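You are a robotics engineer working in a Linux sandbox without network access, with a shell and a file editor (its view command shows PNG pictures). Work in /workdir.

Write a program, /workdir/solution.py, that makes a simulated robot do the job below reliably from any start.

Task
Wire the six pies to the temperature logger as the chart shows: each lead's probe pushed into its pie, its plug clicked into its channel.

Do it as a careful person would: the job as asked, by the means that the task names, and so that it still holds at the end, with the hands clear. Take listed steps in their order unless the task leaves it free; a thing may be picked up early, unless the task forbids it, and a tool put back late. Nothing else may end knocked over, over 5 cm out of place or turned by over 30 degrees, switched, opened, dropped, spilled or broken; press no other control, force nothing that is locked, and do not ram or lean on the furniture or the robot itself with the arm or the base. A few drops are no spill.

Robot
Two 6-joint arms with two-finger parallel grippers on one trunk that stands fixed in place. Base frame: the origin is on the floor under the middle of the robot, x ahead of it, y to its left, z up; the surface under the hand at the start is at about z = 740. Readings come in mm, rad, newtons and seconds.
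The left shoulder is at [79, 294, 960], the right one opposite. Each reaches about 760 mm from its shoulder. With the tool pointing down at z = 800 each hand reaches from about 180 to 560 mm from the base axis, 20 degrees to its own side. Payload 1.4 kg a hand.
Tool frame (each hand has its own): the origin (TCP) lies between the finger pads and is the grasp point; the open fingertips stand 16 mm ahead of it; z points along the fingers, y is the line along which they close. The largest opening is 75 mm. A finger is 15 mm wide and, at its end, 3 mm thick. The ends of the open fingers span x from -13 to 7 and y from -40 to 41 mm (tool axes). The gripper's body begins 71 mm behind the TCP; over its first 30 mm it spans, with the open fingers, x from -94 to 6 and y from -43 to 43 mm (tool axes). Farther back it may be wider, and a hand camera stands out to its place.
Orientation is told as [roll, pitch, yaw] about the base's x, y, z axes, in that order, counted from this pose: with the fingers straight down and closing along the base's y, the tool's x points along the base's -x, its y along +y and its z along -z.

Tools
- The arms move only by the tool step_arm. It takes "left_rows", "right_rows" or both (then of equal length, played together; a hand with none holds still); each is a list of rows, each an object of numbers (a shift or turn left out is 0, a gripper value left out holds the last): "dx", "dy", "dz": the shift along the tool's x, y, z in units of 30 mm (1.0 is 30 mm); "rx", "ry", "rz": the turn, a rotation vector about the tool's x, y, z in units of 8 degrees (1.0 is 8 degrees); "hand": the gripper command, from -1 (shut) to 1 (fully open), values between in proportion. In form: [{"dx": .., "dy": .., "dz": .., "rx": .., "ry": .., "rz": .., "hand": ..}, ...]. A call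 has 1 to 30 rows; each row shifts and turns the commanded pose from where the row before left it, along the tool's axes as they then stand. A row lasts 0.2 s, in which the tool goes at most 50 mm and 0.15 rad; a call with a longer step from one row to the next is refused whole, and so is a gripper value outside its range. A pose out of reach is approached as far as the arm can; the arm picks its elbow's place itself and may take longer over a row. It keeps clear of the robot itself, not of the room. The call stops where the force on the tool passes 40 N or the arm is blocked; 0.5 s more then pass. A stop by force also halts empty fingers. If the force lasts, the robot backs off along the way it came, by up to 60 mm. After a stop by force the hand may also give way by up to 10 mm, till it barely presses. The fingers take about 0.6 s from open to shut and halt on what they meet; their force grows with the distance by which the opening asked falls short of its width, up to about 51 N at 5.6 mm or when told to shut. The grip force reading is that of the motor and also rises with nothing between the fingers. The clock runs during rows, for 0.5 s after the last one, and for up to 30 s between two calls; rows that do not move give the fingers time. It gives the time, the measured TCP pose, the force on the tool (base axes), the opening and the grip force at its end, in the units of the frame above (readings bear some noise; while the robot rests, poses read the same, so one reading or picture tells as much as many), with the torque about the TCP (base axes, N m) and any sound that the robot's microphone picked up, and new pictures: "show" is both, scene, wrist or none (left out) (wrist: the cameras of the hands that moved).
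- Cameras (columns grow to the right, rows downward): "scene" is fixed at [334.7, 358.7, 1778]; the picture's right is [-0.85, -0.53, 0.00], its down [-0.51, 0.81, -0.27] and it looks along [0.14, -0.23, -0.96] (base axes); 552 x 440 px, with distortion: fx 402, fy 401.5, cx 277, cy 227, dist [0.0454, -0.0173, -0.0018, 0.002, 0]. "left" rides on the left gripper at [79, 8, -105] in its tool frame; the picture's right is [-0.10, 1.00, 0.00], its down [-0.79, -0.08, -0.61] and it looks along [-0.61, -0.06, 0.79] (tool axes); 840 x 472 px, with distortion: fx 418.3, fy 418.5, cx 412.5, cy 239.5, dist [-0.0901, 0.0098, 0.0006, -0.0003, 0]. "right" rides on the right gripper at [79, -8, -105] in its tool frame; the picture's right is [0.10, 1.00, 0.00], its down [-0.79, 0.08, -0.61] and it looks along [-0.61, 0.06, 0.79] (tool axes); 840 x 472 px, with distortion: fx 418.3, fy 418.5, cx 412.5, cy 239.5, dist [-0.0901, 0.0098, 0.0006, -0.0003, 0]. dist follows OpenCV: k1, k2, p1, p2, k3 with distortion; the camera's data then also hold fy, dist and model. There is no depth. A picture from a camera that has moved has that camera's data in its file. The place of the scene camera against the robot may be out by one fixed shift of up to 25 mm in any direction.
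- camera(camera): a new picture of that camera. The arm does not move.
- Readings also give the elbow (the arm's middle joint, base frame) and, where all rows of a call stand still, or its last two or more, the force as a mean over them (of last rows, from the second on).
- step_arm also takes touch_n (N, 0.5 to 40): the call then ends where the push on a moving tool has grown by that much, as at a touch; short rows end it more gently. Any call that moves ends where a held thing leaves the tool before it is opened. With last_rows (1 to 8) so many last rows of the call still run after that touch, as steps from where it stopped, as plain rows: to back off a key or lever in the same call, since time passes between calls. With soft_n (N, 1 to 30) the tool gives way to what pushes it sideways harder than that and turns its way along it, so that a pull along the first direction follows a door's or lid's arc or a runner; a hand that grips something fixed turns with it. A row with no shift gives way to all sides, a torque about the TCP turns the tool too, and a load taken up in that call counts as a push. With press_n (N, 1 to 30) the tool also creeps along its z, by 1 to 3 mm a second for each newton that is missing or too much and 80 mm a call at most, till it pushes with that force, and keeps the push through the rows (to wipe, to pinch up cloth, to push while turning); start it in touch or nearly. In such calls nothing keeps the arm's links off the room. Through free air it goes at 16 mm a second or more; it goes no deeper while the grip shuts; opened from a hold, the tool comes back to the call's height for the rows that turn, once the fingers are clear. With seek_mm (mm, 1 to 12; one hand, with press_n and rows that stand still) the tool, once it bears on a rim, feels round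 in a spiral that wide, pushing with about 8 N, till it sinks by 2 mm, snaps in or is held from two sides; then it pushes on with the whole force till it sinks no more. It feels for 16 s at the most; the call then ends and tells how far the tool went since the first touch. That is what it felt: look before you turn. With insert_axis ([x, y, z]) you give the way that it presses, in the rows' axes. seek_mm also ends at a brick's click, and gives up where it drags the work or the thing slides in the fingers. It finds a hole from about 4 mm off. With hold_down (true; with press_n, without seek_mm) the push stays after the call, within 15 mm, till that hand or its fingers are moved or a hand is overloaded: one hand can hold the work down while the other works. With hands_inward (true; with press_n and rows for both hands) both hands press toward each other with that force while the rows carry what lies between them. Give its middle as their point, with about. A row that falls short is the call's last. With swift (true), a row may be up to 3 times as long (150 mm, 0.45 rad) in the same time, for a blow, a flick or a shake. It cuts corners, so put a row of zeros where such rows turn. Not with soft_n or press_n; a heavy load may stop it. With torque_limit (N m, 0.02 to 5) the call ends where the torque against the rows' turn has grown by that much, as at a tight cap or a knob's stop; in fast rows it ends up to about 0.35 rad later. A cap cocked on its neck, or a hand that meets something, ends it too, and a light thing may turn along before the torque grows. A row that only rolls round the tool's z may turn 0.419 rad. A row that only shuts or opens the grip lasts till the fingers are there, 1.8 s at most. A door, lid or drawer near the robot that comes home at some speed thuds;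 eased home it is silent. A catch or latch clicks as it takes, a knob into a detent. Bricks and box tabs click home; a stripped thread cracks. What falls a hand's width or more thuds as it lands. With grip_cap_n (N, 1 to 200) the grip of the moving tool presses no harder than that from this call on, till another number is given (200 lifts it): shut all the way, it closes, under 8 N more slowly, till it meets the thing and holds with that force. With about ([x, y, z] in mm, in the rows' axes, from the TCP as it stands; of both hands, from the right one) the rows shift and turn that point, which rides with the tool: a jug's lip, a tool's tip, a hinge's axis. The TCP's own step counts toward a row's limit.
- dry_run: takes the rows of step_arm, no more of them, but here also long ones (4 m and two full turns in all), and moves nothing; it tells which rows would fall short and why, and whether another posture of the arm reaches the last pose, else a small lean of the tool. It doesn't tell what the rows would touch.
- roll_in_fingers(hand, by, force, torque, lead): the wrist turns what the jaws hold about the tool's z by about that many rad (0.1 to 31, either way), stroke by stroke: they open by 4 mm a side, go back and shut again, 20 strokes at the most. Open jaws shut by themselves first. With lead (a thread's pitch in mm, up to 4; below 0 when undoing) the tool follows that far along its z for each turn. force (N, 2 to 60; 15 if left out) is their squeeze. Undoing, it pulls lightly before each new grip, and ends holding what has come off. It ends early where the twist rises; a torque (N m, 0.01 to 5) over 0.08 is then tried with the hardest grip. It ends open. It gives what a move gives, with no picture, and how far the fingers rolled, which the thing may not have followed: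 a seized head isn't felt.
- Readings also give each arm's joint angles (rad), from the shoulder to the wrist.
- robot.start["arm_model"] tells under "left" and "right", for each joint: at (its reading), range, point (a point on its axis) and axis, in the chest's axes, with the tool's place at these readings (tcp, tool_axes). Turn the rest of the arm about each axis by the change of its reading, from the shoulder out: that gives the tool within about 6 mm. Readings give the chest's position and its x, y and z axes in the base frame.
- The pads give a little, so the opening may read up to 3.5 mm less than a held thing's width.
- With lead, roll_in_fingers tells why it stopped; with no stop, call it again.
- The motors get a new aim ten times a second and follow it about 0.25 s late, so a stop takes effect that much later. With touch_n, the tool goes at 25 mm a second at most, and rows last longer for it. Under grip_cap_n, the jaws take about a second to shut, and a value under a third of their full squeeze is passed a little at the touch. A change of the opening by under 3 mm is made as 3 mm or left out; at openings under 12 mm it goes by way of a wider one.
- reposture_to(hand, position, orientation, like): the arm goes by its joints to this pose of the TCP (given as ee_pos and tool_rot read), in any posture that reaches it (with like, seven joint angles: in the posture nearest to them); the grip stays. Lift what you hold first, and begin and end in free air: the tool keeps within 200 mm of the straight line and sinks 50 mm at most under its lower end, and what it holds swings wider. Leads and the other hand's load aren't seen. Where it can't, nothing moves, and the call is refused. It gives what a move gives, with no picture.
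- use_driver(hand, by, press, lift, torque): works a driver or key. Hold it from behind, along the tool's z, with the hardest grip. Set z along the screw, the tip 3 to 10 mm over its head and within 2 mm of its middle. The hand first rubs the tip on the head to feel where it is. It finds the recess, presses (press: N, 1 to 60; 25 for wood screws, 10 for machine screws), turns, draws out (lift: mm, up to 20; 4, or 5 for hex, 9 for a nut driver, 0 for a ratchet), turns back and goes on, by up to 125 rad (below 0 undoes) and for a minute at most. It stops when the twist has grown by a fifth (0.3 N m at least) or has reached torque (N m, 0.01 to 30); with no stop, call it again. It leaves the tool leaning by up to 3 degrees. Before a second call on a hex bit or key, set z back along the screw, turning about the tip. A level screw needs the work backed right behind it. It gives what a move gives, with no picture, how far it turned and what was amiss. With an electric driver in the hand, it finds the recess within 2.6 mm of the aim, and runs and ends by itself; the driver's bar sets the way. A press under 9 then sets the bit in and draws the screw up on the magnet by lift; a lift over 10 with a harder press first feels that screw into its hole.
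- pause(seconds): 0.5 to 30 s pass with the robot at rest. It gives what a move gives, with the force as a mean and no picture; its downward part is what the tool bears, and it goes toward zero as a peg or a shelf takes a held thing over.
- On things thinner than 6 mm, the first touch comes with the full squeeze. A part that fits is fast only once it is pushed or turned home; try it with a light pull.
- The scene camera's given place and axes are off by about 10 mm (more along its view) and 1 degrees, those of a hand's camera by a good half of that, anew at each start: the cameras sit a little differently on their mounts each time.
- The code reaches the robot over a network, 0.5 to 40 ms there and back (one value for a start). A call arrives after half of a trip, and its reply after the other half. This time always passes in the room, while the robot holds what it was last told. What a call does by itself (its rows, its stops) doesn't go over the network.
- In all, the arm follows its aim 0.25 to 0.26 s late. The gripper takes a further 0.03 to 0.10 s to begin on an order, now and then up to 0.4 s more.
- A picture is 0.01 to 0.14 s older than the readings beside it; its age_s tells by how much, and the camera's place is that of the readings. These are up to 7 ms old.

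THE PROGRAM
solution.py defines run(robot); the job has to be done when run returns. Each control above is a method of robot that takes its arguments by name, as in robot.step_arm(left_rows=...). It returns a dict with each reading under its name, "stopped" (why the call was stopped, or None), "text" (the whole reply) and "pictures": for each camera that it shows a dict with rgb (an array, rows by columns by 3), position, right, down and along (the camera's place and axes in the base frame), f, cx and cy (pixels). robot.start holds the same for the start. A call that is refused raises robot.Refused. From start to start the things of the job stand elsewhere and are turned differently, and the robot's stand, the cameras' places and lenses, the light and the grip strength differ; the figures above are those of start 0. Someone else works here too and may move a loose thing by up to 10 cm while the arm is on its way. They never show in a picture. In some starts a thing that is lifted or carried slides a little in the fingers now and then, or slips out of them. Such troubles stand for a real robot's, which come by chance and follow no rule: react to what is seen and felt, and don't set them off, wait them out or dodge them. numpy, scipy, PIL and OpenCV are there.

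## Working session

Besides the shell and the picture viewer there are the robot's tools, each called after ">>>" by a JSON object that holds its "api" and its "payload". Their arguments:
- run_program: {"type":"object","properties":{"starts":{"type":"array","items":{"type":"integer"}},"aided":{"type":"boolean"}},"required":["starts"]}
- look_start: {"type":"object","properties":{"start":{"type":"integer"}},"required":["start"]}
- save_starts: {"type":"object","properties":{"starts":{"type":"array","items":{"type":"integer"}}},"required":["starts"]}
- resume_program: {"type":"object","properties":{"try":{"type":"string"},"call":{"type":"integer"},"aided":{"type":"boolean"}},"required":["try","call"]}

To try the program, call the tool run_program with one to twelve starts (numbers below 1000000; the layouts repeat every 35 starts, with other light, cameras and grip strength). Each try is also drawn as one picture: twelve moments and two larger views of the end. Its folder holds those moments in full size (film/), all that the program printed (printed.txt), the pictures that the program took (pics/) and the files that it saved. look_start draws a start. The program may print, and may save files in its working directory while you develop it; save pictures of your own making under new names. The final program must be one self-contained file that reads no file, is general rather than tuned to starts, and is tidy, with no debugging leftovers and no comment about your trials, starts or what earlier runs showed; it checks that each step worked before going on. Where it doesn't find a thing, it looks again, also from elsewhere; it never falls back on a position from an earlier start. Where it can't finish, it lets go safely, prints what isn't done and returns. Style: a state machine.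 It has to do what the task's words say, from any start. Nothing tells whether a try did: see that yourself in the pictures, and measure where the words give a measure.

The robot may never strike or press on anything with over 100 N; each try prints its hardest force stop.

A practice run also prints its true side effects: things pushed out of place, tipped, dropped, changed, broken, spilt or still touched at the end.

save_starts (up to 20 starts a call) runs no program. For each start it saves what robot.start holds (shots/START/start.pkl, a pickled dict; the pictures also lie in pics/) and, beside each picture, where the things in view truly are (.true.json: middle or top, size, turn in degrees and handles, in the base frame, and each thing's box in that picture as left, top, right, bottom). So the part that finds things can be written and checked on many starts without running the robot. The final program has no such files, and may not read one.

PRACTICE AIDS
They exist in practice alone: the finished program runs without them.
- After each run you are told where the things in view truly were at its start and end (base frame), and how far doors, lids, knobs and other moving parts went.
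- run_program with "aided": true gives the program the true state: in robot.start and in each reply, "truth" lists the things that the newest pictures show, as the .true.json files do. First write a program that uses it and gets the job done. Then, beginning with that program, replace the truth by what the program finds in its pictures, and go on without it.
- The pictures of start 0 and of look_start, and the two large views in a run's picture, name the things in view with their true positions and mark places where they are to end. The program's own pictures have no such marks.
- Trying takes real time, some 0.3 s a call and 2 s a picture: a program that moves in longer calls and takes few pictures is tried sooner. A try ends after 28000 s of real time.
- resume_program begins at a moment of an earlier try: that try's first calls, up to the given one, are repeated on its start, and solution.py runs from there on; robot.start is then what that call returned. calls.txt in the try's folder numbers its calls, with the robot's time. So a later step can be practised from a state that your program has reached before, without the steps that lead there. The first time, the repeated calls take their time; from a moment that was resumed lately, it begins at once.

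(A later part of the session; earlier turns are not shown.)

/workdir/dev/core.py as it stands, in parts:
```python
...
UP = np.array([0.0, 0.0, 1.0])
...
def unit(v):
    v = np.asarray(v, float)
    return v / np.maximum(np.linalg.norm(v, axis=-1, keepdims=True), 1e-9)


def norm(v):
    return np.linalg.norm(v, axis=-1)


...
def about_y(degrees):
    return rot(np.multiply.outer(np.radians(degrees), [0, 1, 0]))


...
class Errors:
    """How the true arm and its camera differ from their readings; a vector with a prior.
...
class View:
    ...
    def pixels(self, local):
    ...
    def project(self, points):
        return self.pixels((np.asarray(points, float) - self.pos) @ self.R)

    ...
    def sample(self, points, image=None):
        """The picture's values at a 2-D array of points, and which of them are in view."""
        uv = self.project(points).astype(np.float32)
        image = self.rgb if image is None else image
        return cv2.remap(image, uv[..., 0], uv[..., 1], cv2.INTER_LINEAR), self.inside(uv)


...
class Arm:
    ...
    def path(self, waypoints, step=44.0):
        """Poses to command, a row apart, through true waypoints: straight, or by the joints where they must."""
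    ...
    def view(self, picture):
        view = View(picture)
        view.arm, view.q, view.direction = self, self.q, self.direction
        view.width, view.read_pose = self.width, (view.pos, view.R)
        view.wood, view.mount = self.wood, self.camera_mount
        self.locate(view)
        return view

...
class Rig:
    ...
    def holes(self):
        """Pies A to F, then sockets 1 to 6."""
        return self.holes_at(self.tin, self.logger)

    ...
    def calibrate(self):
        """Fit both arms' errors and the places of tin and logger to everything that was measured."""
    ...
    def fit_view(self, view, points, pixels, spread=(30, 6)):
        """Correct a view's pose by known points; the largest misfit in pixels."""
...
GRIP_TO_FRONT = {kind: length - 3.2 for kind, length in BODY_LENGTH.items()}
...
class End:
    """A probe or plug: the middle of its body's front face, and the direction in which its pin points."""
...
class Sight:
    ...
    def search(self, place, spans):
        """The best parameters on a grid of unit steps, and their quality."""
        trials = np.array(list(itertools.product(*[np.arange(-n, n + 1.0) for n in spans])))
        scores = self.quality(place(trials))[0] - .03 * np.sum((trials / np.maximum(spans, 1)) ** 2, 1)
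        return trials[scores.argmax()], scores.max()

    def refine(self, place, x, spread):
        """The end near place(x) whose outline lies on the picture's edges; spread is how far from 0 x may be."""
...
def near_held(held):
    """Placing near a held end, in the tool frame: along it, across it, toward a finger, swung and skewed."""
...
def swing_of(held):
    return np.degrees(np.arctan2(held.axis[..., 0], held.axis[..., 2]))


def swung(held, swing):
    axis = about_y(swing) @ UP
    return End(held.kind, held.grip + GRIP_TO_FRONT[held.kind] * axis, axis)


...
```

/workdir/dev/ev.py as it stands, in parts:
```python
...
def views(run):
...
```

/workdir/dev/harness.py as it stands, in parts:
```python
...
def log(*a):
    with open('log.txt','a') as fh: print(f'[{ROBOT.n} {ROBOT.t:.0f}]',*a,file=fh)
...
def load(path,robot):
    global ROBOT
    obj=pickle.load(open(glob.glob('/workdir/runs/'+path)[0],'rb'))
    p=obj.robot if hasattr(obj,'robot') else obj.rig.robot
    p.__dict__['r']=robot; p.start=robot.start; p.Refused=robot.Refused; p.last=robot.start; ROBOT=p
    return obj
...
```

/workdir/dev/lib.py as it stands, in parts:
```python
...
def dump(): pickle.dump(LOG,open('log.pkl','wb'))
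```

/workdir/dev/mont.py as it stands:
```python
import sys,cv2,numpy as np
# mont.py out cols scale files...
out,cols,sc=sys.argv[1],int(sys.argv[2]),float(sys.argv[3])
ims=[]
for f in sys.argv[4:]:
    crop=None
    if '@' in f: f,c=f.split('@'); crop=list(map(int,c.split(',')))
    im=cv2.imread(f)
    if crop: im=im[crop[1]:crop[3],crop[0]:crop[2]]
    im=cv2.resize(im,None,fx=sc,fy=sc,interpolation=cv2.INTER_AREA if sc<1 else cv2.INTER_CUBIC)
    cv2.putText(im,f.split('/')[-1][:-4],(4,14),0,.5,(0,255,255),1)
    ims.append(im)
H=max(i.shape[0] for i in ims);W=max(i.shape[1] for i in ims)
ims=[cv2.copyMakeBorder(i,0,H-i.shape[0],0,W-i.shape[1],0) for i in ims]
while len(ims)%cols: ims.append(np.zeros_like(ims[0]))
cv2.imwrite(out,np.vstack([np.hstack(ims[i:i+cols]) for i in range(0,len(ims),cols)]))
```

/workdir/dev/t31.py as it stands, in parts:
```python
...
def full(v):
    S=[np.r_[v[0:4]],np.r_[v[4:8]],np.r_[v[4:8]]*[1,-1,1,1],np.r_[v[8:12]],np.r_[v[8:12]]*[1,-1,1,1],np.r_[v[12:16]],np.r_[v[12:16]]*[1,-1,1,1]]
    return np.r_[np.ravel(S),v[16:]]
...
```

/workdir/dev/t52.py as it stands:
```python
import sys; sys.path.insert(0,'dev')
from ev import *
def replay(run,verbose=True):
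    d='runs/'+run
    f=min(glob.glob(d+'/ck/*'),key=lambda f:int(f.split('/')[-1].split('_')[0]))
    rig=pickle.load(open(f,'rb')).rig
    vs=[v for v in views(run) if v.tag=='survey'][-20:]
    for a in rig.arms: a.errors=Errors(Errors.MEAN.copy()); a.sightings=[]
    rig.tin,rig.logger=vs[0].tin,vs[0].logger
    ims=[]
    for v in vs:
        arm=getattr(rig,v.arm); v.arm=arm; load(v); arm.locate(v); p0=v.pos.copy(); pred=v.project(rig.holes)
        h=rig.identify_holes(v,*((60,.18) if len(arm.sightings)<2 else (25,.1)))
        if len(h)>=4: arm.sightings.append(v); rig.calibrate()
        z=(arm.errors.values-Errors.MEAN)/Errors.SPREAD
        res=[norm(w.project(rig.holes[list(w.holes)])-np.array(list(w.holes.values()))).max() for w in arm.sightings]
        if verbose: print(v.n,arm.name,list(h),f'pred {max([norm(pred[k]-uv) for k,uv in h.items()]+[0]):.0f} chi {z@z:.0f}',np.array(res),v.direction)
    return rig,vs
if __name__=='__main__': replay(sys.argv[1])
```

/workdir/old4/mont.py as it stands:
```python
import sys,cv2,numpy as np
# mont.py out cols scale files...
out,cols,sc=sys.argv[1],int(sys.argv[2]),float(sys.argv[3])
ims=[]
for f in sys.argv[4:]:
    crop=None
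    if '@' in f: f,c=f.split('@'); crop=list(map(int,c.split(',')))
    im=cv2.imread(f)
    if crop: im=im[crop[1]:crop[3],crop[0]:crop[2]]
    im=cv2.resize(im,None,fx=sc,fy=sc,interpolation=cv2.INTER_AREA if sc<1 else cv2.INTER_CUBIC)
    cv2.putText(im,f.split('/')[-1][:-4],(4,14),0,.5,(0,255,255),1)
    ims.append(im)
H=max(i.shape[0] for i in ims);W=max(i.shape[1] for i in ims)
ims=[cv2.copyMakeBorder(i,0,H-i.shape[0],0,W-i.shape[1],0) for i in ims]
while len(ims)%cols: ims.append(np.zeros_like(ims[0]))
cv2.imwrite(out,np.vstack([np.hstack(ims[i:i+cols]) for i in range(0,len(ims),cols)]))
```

View /workdir/tmp/m.png

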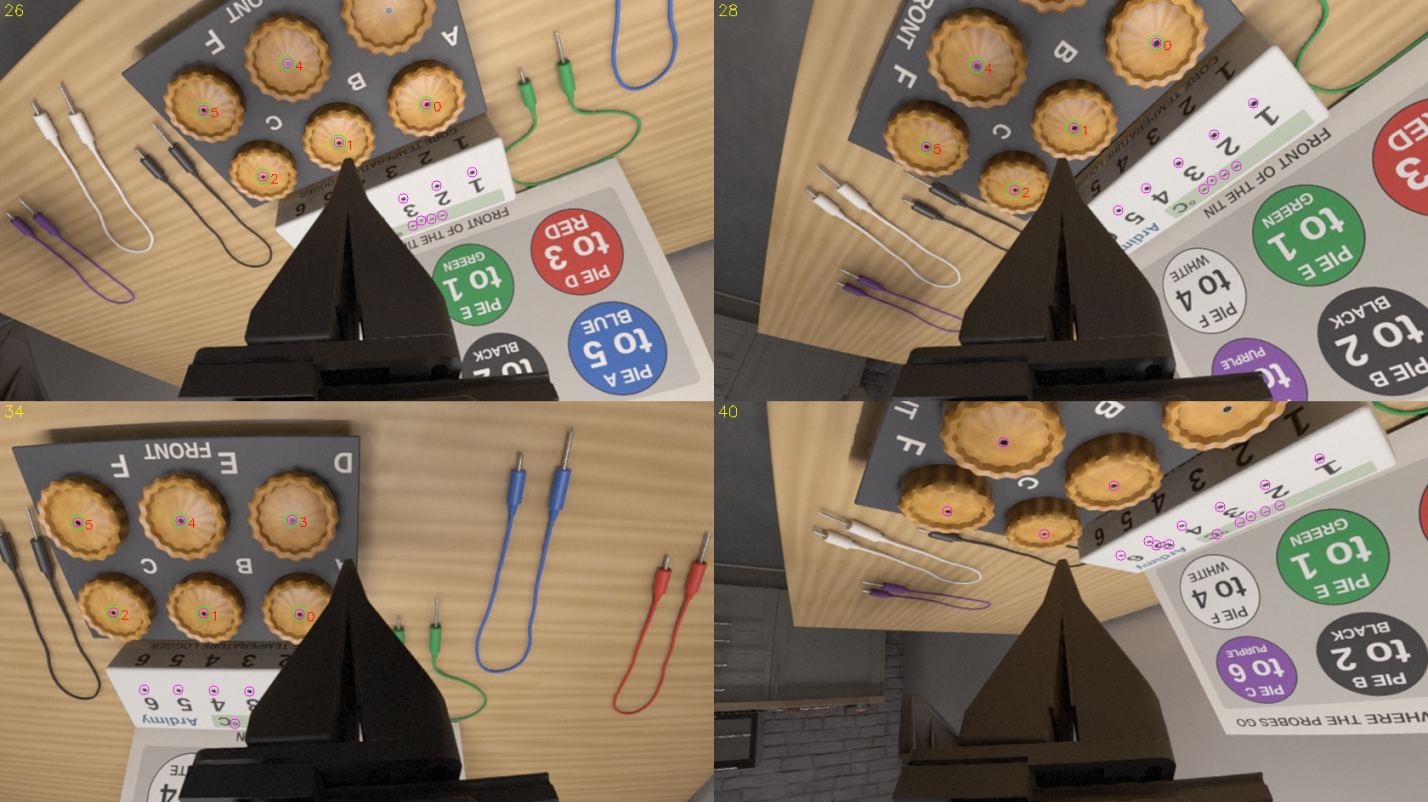

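```bash
cd /workdir; cat > tmp/a.py <<'E'
import sys; sys.path.insert(0,'dev')
from t52 import *
rig,vs=replay('032_start119',False)
arm=rig.left
def rep(tag):
    z=(arm.errors.values-Errors.MEAN)/Errors.SPREAD
    res=[norm(w.project(rig.holes[list(w.holes)])-np.array(list(w.holes.values()))).max() for w in arm.sightings]
    print(tag,f'chi {z@z:.0f}',np.array(res))
for i in range(3): rig.calibrate()
rep('conv'); print(((arm.errors.values-Errors.MEAN)/Errors.SPREAD)[9:51].reshape(7,6))
al=list(arm.sightings)
for v in al:
    arm.sightings=[w for w in al if w is not v]
    for i in range(3): rig.calibrate()
    rep(v.n)
print([json.load(open(v.file[:-3]+'json')).get('age_s') for v in vs])
p,R=arm.camera_mount
print([rig.lens.pixels((a-p)@R)-b for a,b in arm.fingertips])
for v in al:
    w=copy.copy(v); print(v.n,rig.fit_view(w,rig.holes[list(w.holes)],np.array(list(w.holes.values()))))
E
python3 tmp/a.py; sed -n 24,40p runs/032_start119/trace.txt | cut -c1-150 | grep step; for s in 111 119 124 125 127 128 130 133 134 136 137 138; do echo -n "$s "; cat $(ls runs/032_start$s/pics/*left.json | head -12) | grep -o '"age_s": [0-9.]*' | cut -d' ' -f2 | tr '\n' ' '; echo; done
```

```text
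conv chi 176 [2.4 2.  1.6 2.  1.  0.6]
[[ 1.  -0.2 -0.1  1.4  1.5  0.5]
 [-0.2  1.5  1.4 -3.5  0.1 -0.3]
 [-0.5  0.5  1.3 -2.7  0.1  1.8]
 [-0.5 -1.5 -0.6 -0.2  1.2  0. ]
 [ 0.   0.5 -0.3 -1.5 -0.  -0. ]
 [ 0.  -0.1 -0.1 -1.4 -0.4 -0. ]
 [-0.   8.9 -2.5  5.6 -0.5  0.5]]
26 chi 7 [0.3 0.3 0.2 0.4 0.3]
28 chi 138 [1.8 0.9 1.2 0.7 0.5]
30 chi 70 [1.6 0.4 0.4 0.6 0.3]
34 chi 152 [1.9 1.2 1.1 1.3 1. ]
36 chi 174 [2.2 0.9 1.3 1.5 0.7]
44 chi 159 [2.7 1.7 1.6 1.9 1. ]
[0.037, 0.043, 0.023, 0.036, 0.039, 0.031, 0.037, 0.043, 0.027, 0.032, 0.046, 0.046, 0.049, 0.033, 0.039, 0.024, 0.019, 0.039, 0.046, 0.032]
[array([-0.2,  0.1]), array([0.5, 0.1]), array([-0. , -0.1]), array([0. , 0.1]), array([-0.3,  0.1]), array([ 0.1, -0.1])]
26 0.05966106118369479
28 0.09224542852939882
30 0.05316149057601204
34 0.07208173175736698
36 0.05440528674621148
44 0.06774093969570237
25 15.7 step_arm {'left_rows': 2} [341.2, -30.1, 955.1] F[6.1, -5.7, 1.9] w0.0 g37.9
27 17.2 step_arm {'left_rows': 4} [378.5, -36.9, 925.6] F[-6.8, 6.0, -2.9] w0.0 g37.5
29 18.7 step_arm {'left_rows': 4} [323.1, -34.3, 939.2] F[-0.8, 0.6, -0.4] w0.0 g37.7
31 21.4 step_arm {'left_rows': 9} [356.4, -38.1, 924.2] F[5.8, -6.4, 1.5] w0.0 g37.7
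33 24.7 step_arm {'left_rows': 13} [329.7, 46.8, 929.0] F[-2.1, 0.6, 0.1] w0.0 g37.1
35 28.0 step_arm {'left_rows': 13} [412.9, -21.6, 930.8] F[0.9, -0.7, 0.1] w0.0 g37.6
37 29.7 step_arm {'left_rows': 5} [411.6, 33.0, 926.2] F[3.5, -2.0, 1.2] w0.0 g37.2
39 31.1 step_arm {'left_rows': 4} [344.0, -41.3, 894.7] F[-0.9, 1.3, 0.9] w0.0 g36.9
111 0.026 0.043 0.036 0.054 0.037 0.035 0.056 0.054 0.037 0.029 0.045 0.03 
119 0.031 0.042 0.036 0.039 0.033 0.05 0.04 0.049 0.023 0.037 0.043 0.023 
124 0.024 0.024 0.042 0.045 0.043 0.02 0.046 0.036 0.023 0.021 0.027 0.019 
125 0.033 0.044 0.049 0.021 0.043 0.022 0.031 0.028 0.022 0.022 0.019 0.05 
127 0.027 0.042 0.044 0.021 0.033 0.024 0.031 0.035 0.04 0.027 0.034 0.03 
128 0.065 0.062 0.079 0.095 0.091 0.067 0.076 0.086 0.066 0.066 0.072 0.078 
130 0.048 0.051 0.041 0.031 0.053 0.04 0.037 0.036 0.036 0.039 0.041 0.046 
133 0.028 0.047 0.053 0.045 0.026 0.035 0.05 0.053 0.048 0.029 0.037 0.055 
134 0.101 0.099 0.079 0.101 0.08 0.096 0.097 0.093 0.095 0.084 0.086 0.098 
136 0.124 0.134 0.131 0.138 0.114 0.127 0.13 0.126 0.111 0.111 0.141 0.141 
137 0.036 0.031 0.042 0.04 0.039 0.044 0.048 0.049 0.024 0.026 0.047 0.024 
138 0.043 0.029 0.043 0.024 0.029 0.048 0.025 0.045 0.036 0.041 0.034 0.033 
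```

```bash
cd /workdir; grep "watch\|swing cpu\|hover cpu\|in hand" runs/032_start137/log.txt | awk -F'[][ ]' '$2>150 && $2<182 || $2>365 && $2<395' | cut -c1-120; python3 dev/mont.py tmp/m.png 7 1 $(ls runs/032_start137/dbg/*watch.png | awk -F/ '{n=substr($NF,1,4)+0} n>150 && n<400'); python3 dev/mont.py tmp/m1.png 6 .5 $(ls runs/032_start137/dbg/*touch.png | awk -F/ '{n=substr($NF,1,4)+0} n>180 && n<212 || n>392 && n<421')
```

```text
[158 142] in hand [-1.3  0.1 11.1] swing 99.6 skew 0.6 farther 1.9 q0.62 gain-0.00 seen0.80 w10.4 needle 0.00
[158 142] STATE black_plug_swing cpu9
[161 148] watch [-9.1  0.  20.1] swing 87.0 q0.57 seen1.00 w10.4 line 0.20
[165 153] watch [-9.1 -0.3 21.6] swing 75.7 q0.42 seen1.00 w11.2 line 0.16
[167 154] watch [-12.7  -0.4  20.3] swing 36.6 q0.38 seen1.00 w11.2 line 0.05
[170 156] watch [-14.2  -0.5  14.8] swing 43.3 q0.40 seen1.00 w10.4 line 0.08
[172 161] in hand [-2.9 -1.1  6.5] swing 43.3 skew 1.6 farther -4.3 q0.42 gain0.09 seen0.70 w10.4 needle 1.00
[172 161] STATE black_plug_hover cpu9
[177 165] in hand [-3.3 -0.6  6.4] swing 43.4 skew 1.0 farther 5.1 q0.65 gain-0.00 seen0.73 w10.4 needle nan
[181 168] in hand [-3.2 -0.5  6.4] swing 41.0 skew 0.7 farther 5.8 q0.72 gain-0.02 seen0.75 w10.4 needle nan
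[368 354] in hand [-3.   0.1 10.2] swing 91.2 skew -0.6 farther 3.3 q0.80 gain0.16 seen0.80 w10.5 needle 0.00
[368 354] STATE black_plug_swing cpu15
[371 360] watch [-12.1   0.1  17.4] swing 75.5 q0.52 seen1.00 w10.5 line 0.06
[375 365] watch [-8.2  0.1 19.9] swing 80.6 q0.55 seen1.00 w11.4 line 0.11
[377 366] watch [-6.8  0.2 12.3] swing 57.1 q0.59 seen1.00 w11.6 line 0.08
[379 368] watch [-6.5 -0.   8.6] swing 37.0 q0.72 seen1.00 w11.2 line 0.06
[382 370] watch [-5.2 -0.1  6.5] swing 37.0 q0.56 seen1.00 w10.4 line 0.07
[384 374] in hand [-0.7  0.4  5.3] swing 38.7 skew -1.4 farther 6.6 q0.56 gain0.16 seen0.71 w10.4 needle 1.00
[384 374] STATE black_plug_hover cpu16
[389 378] in hand [-1.1 -0.2  5.1] swing 40.6 skew -0.3 farther 7.7 q0.75 gain0.15 seen0.78 w10.4 needle nan
[393 382] in hand [ 0.7 -0.1  5.9] swing 39.6 skew -0.2 farther 6.6 q0.70 gain0.10 seen0.79 w10.4 needle nan
```

View /workdir/tmp/m.png

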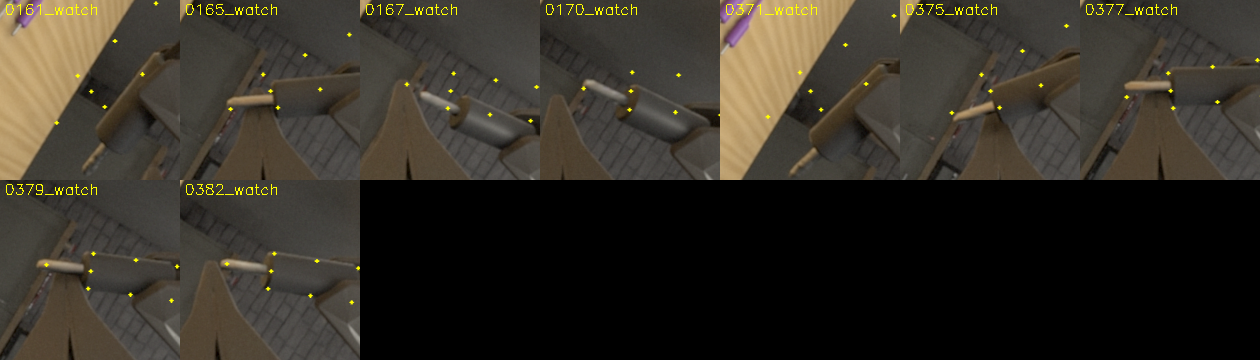

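View /workdir/tmp/m1.png

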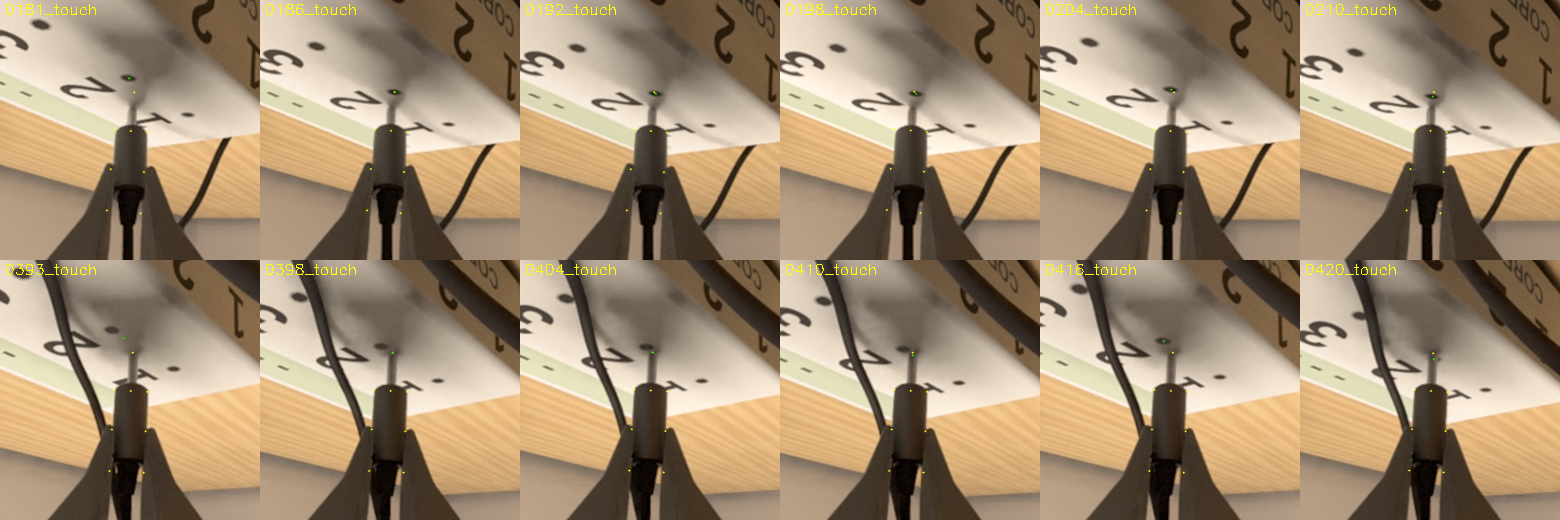

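```bash
cd /workdir; cat > dev/t53.py <<'E'
# dataset of side views -> tmp/side.pkl (with copies of the pictures)
import sys,re,os,shutil; sys.path.insert(0,'dev')
from ev import *
vec=lambda s:np.array(re.search(r'\[([^\]]*)\]',s).group(1).split(),float)
S=[]
os.makedirs('keep',exist_ok=True)
for d in sorted(glob.glob(f'runs/{sys.argv[1]}_start*')):
    run=d[5:]; vs=views(run); L={}
    for l in open(d+'/log.txt'):
        n=int(l[1:].split()[0]) if l[0]=='[' else 0; t=l.split('] ',1)[-1]
        if t.startswith(('watch','in hand')): L[n]=(vec(t),float(re.search(r'swing (\S+)',t).group(1)),float(re.search(r' q(\S+)',t).group(1)))
    for v in vs: v.log=L.get(v.n)
    for i,v in enumerate(vs):
        if v.tag.endswith('swing') and vs[i-1].tag.endswith('pick'):
            seq=list(itertools.takewhile(lambda w:w.tag==v.tag,vs[i:]))
            if seq[-1].arm==v.arm: continue
            h=seq.pop(); R=h.R@h.mount[1].T; p=h.pos-R@h.mount[0]
            for w in seq: w.pos,w.R=(w.pos-p)@R,R.T@w.R
            S.append(dict(run=run,colour=v.tag.split('_')[0],kind=v.tag.split('_')[1],before=vs[i-1],after=h,side=seq))
pickle.dump(S,open(f'tmp/side{sys.argv[1]}.pkl','wb')); print(len(S),sum(len(s['side']) for s in S))
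G=[s for s in S if s['colour']!='black' and s['side'][0].log[2]>.6]
a=np.array([np.r_[s['side'][0].log[0]-s['before'].log[0],s['side'][0].log[1]-s['before'].log[1],s['side'][0].log[1]] for s in G]); print(np.percentile(a,[0,5,50,95,100],axis=0))
a=np.array([np.r_[w.log[0]-v.log[0],w.log[0]-s['side'][0].log[0],w.log[1]-v.log[1]] for s in G for v,w in zip(s['side'],s['side'][1:])]); print(np.percentile(a,[0,5,50,95,100],axis=0))
E
python3 dev/t53.py 032; du -sh runs/032_start119/pics; df -h . | tail -1
```

```text
129 679
[[ -3.5  -0.3 -12.  -22.6  65.4]
 [ -2.8  -0.2  -7.7 -13.9  76.1]
 [  1.3   0.2  -1.6  -0.5  89.9]
 [  6.5   0.6   1.    1.7  91.8]
 [  8.1   0.9   3.7   5.2 101.6]]
[[ -3.7  -0.6  -4.7  -5.6  -1.3  -7.1 -36.2]
 [ -1.8  -0.4  -2.6  -3.7  -0.7  -4.6 -32.2]
 [ -0.2   0.1  -0.6  -1.1   0.3  -1.  -10.4]
 [  2.3   0.7   1.2   1.    1.8   1.4   2.3]
 [  4.5   1.1   2.9   2.8   2.9   4.4  11.3]]
137M	runs/032_start119/pics
/dev/vda        252G   14G   68G  17% /
```

```bash
cd /workdir; cat > dev/side.py <<'E'
import sys; sys.path.insert(0,'dev')
from ev import *
H.log=lambda *a:None
S=pickle.load(open('tmp/side032.pkl','rb'))
def end_of(s,v):
    ax=about_y(v.log[1])@UP; return End(s['kind'],v.log[0]+GRIP_TO_FRONT[s['kind']]*ax,ax)
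def rect(v,ends=(),sc=2.2,txt=''):
    g=np.stack(np.meshgrid(np.arange(-35,75,1/sc),[0],np.arange(-30,80,1/sc),indexing='ij'),-1)[:,0].transpose(1,0,2)
    im=v.sample(g)[0]; im=np.ascontiguousarray((255*(im[...,::-1]/255.)**.6).astype(np.uint8))
    P=lambda p:(int((p[0]+35)*sc*8),int((p[2]+30)*sc*8))
    for e,c in zip(ends,[(0,255,255),(255,0,255)]):
        n=np.cross([0,1,0],e.axis)
        for p in(e.tip,e.front+5.9*n,e.front-5.9*n,e.grip): cv2.circle(im,P(p),14,c,-1,cv2.LINE_AA,3)
    cv2.putText(im,txt,(2,12),0,.42,(0,255,0),1); return im
def mont(ims,n,f='tmp/m.png'):
    while len(ims)%n: ims.append(ims[0]*0)
    cv2.imwrite(f,np.vstack([np.hstack(ims[i:i+n]) for i in range(0,len(ims),n)]))
E
cat > tmp/a.py <<'E'
import sys; sys.path.insert(0,'dev')
from side import *
ims=[]
for s in S:
    v=s['side'][0]
    if s['colour']!='black' and v.log[2]>.6 and (v.log[1]-s['before'].log[1]<-8 or v.log[0][2]-s['before'].log[0][2]<-6.5):
        print(s['run'][-3:],s['colour'],s['kind'],s['before'].log,v.log)
        ims.append(rect(load(v),[end_of(s,v),end_of(s,s['before'])],txt=f"{s['run'][-3:]} {v.n}"))
mont(ims[:6],6)
E
python3 tmp/a.py
```

```text
111 blue plug (array([-9.6,  0.1, 20.6]), 113.6, 0.61) (array([-2.8,  0.2,  8.6]), 101.6, 0.8)
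124 white plug (array([-2.2,  0.1, 10.1]), 90.3, 0.66) (array([3.9, 0.7, 3.4]), 76.2, 0.67)
125 white plug (array([ 0.2,  0.3, 10.1]), 90.5, 0.67) (array([6.5, 1. , 2.3]), 76.0, 0.63)
127 white plug (array([-0.3,  0.2, 10.1]), 90.1, 0.58) (array([6.4, 0.2, 9.8]), 81.6, 0.66)
127 purple plug (array([ 0.5,  0.3, 10.2]), 91.2, 0.76) (array([4.5, 0.4, 8.7]), 80.9, 0.72)
127 blue plug (array([ 0.9, -0.7, 10.1]), 89.2, 0.85) (array([ 3.5, -0.6,  2.4]), 74.3, 0.8)
128 white plug (array([ 1.3,  0.7, 10.1]), 88.0, 0.7) (array([4.2, 0.8, 1.4]), 65.4, 0.68)
128 blue plug (array([-0.2, -0.9, 10.2]), 87.8, 0.85) (array([ 2.1, -0.5,  3.8]), 73.7, 0.82)
130 white plug (array([ 0.4,  0.9, 10.2]), 90.0, 0.83) (array([5.4, 1.5, 2.9]), 76.1, 0.75)
130 blue plug (array([ 0.8, -0.9, 10.1]), 88.2, 0.85) (array([ 4.8, -0.8,  1.8]), 74.7, 0.85)
134 white plug (array([ 1.8,  0.5, 11.5]), 89.7, 0.76) (array([1.3, 0.9, 5.7]), 78.9, 0.72)
136 white plug (array([-1.9, -0. , 10.2]), 88.4, 0.66) (array([5.3, 0.5, 1.7]), 78.1, 0.72)
136 red plug (array([-11. ,  -0.6,   9.8]), 86.9, 0.68) (array([-9.9, -0.8,  3.5]), 77.3, 0.88)
```

View /workdir/tmp/m.png

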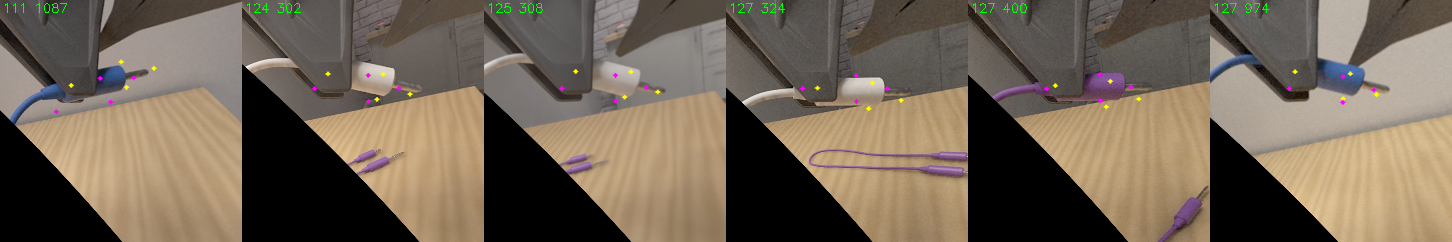

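```bash
cd /workdir; cat > tmp/a.py <<'E'
import sys; sys.path.insert(0,'dev')
from side import *
ims=[]
for s in S:
    if s['colour']=='black' and s['run'][-3:] not in('119',):
        for v in s['side']:
            if v.log[2]<.63: ims.append(rect(load(v),[end_of(s,v)],1.7,txt=f"{s['run'][-3:]} {v.n} q{v.log[2]}"))
print(len(ims)); mont(ims[:32],8)
E
python3 tmp/a.py; grep -n "RESYNC" runs/032_start127/log.txt | cut -c1-200
```

```text
30
31:[81 75] RESYNC right stopped in row 1 (right hand): the force on the tool passed its limit at 40 N (the readings are from after the stop); the commanded pose is now the measured one [-1.1 -2.8  6.8
522:[625 561] RESYNC left stopped in row 1 (left hand): the force on the tool passed its limit at 40 N (the readings are from after the stop); the commanded pose is now the measured one [5.1 0.9 9.2] 
871:[1023 912] RESYNC left stopped in row 3 (left hand): the force on the tool passed its limit at 40 N (the readings are from after the stop); the commanded pose is now the measured one [ 120.5 -153.
879:[1040 924] RESYNC left stopped in row 2 (left hand): the force on the tool passed its limit at 45 N (the readings are from after the stop); the commanded pose is now the measured one [ 101.7 -131.
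887:[1057 935] RESYNC left stopped in row 3 (left hand): the force on the tool passed its limit at 42 N (the readings are from after the stop); the commanded pose is now the measured one [  96.6 -126.
895:[1070 948] RESYNC left None [ -2.9   4.3 -22. ] ['t: 947.7', 'stops so far: 5, the hardest at 45 N']
```

View /workdir/tmp/m.png

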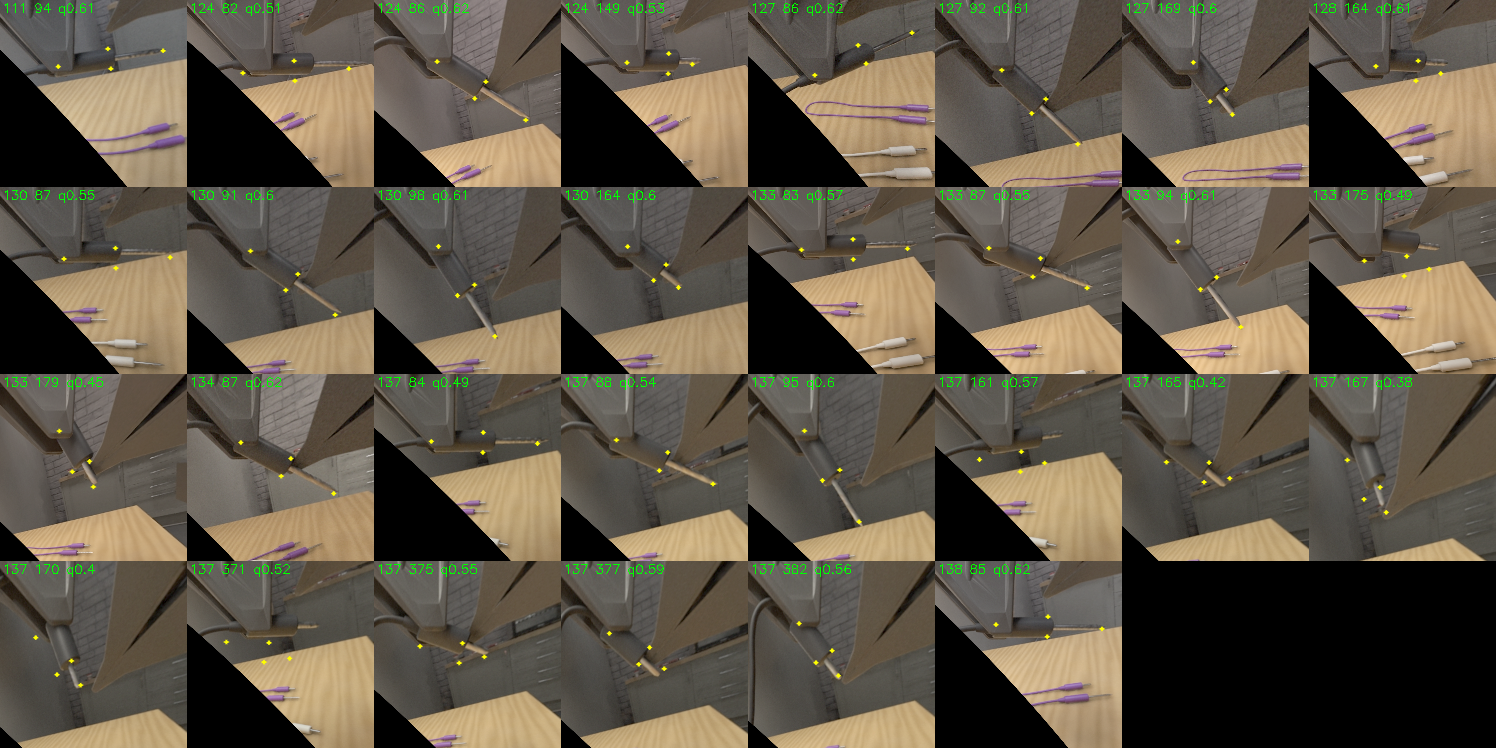

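```bash
cd /workdir; cat > dev/t54.py <<'E'
import sys; sys.path.insert(0,'dev')
from side import *
from multiprocessing import Pool
class Side(Sight):
    def quality(self,end):
        q,seen=super().quality(end)
        pin=PIN_LENGTH[end.kind]
        along=np.r_[np.linspace(2,pin-3,8),-4.5,-3,pin+2,pin+4]
        weights=np.r_[np.full(8,1/8),np.full(4,-.12)]
        points=end.front[:,None]+along[:,None]*end.axis[:,None]
        side=3*unit(np.cross(points-self.view.pos,end.axis[:,None]))
        l,c,r=(self.view.sample(points+k*side,self.logs)[0] for k in(-1,0,1))
        ridge=np.maximum(np.sum((c-l)*(c-r),-1),0)
        ridge=np.minimum(ridge,np.minimum(norm(c-l),norm(c-r))**2)
        return (1-W)*q+W*(ridge/(ridge+.1))@weights,seen
W=float(sys.argv[1]) if len(sys.argv)>1 else .4
def near(held,about):
    place=near_held(held)
    def f(x):
        e=place(x); return End(e.kind,e.front-about*(e.axis-held.axis),e.axis)
    return f
def watch2(v,colour,held,shift,least,most,first):
    sight=Side(v,colour,back=13)
    if colour=='black': sight.layers[...,3]=1
    mid=swung(held,(least+most)/2); about=GRIP_TO_FRONT[held.kind]*first
    mid.front=mid.front-about*(mid.axis-held.axis)
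    place=near(mid,about); spans=(shift,shift,0,int(most-least)//4+1,0)
    x,_=sight.search(place,spans)
    found=sight.refine(place,x,np.array([20,20,.5,50,.3]))
    trials=np.array(list(itertools.product(*[np.arange(-n,n+1.0) for n in spans]))); e=place(trials)
    sc=sight.quality(e)[0]-.03*np.sum((trials/np.maximum(spans,1))**2,1)
    far=np.maximum(norm(e.front-found.front),norm(e.tip-found.tip))>5
    found.margin=sc.max()-sc[far].max()
    return found
def work(s):
    held=end_of(s,s['before']); out=[]
    for i,v in enumerate(s['side']):
        sw=swing_of(held)
        held=watch2(load(v),s['colour'],held,*((9,sw-28,sw+14,1) if i==0 else (5,sw-50,sw+10,0))); out.append(held); del v.rgb
    return out
if __name__=='__main__':
    T=[s for s in S if s['run'][-3:]!='119' and (s['colour']=='black' or len(sys.argv)>2)]
    t=time.time(); R=Pool(2).map(work,T); print(time.time()-t,sum(map(len,R)))
    rows=[(e.margin,s,v,e) for s,r in zip(T,R) for v,e in zip(s['side'],r)]
    print('margin',np.percentile([r[0] for r in rows],[0,3,10,50]).round(3).tolist(),'q',np.percentile([r[3].quality for r in rows],[0,3,10,50]).round(2).tolist())
    rows.sort(key=lambda r:r[0]-(norm(r[3].tip-end_of(r[1],r[2]).tip)>5 and r[1]['run'][-3:]!='127'))
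    mont([rect(load(v),[e],1.7,txt=f"{s['run'][-3:]} {v.n} q{e.quality:.2f} m{m:.2f}") for m,s,v,e in rows[:24]],8)
E
python3 dev/t54.py 0; python3 dev/t54.py .25;  python3 dev/t54.py .6; python3 dev/t54.py .4
```

```text
9.549312829971313 103
margin [0.016, 0.047, 0.078, 0.153] q [0.45, 0.53, 0.56, 0.67]
9.381764650344849 103
margin [0.038, 0.064, 0.109, 0.195] q [0.49, 0.52, 0.58, 0.68]
9.760775089263916 103
margin [0.01, 0.032, 0.11, 0.198] q [0.25, 0.36, 0.51, 0.72]
9.913962841033936 103
margin [0.004, 0.064, 0.119, 0.202] q [0.33, 0.44, 0.54, 0.71]
```

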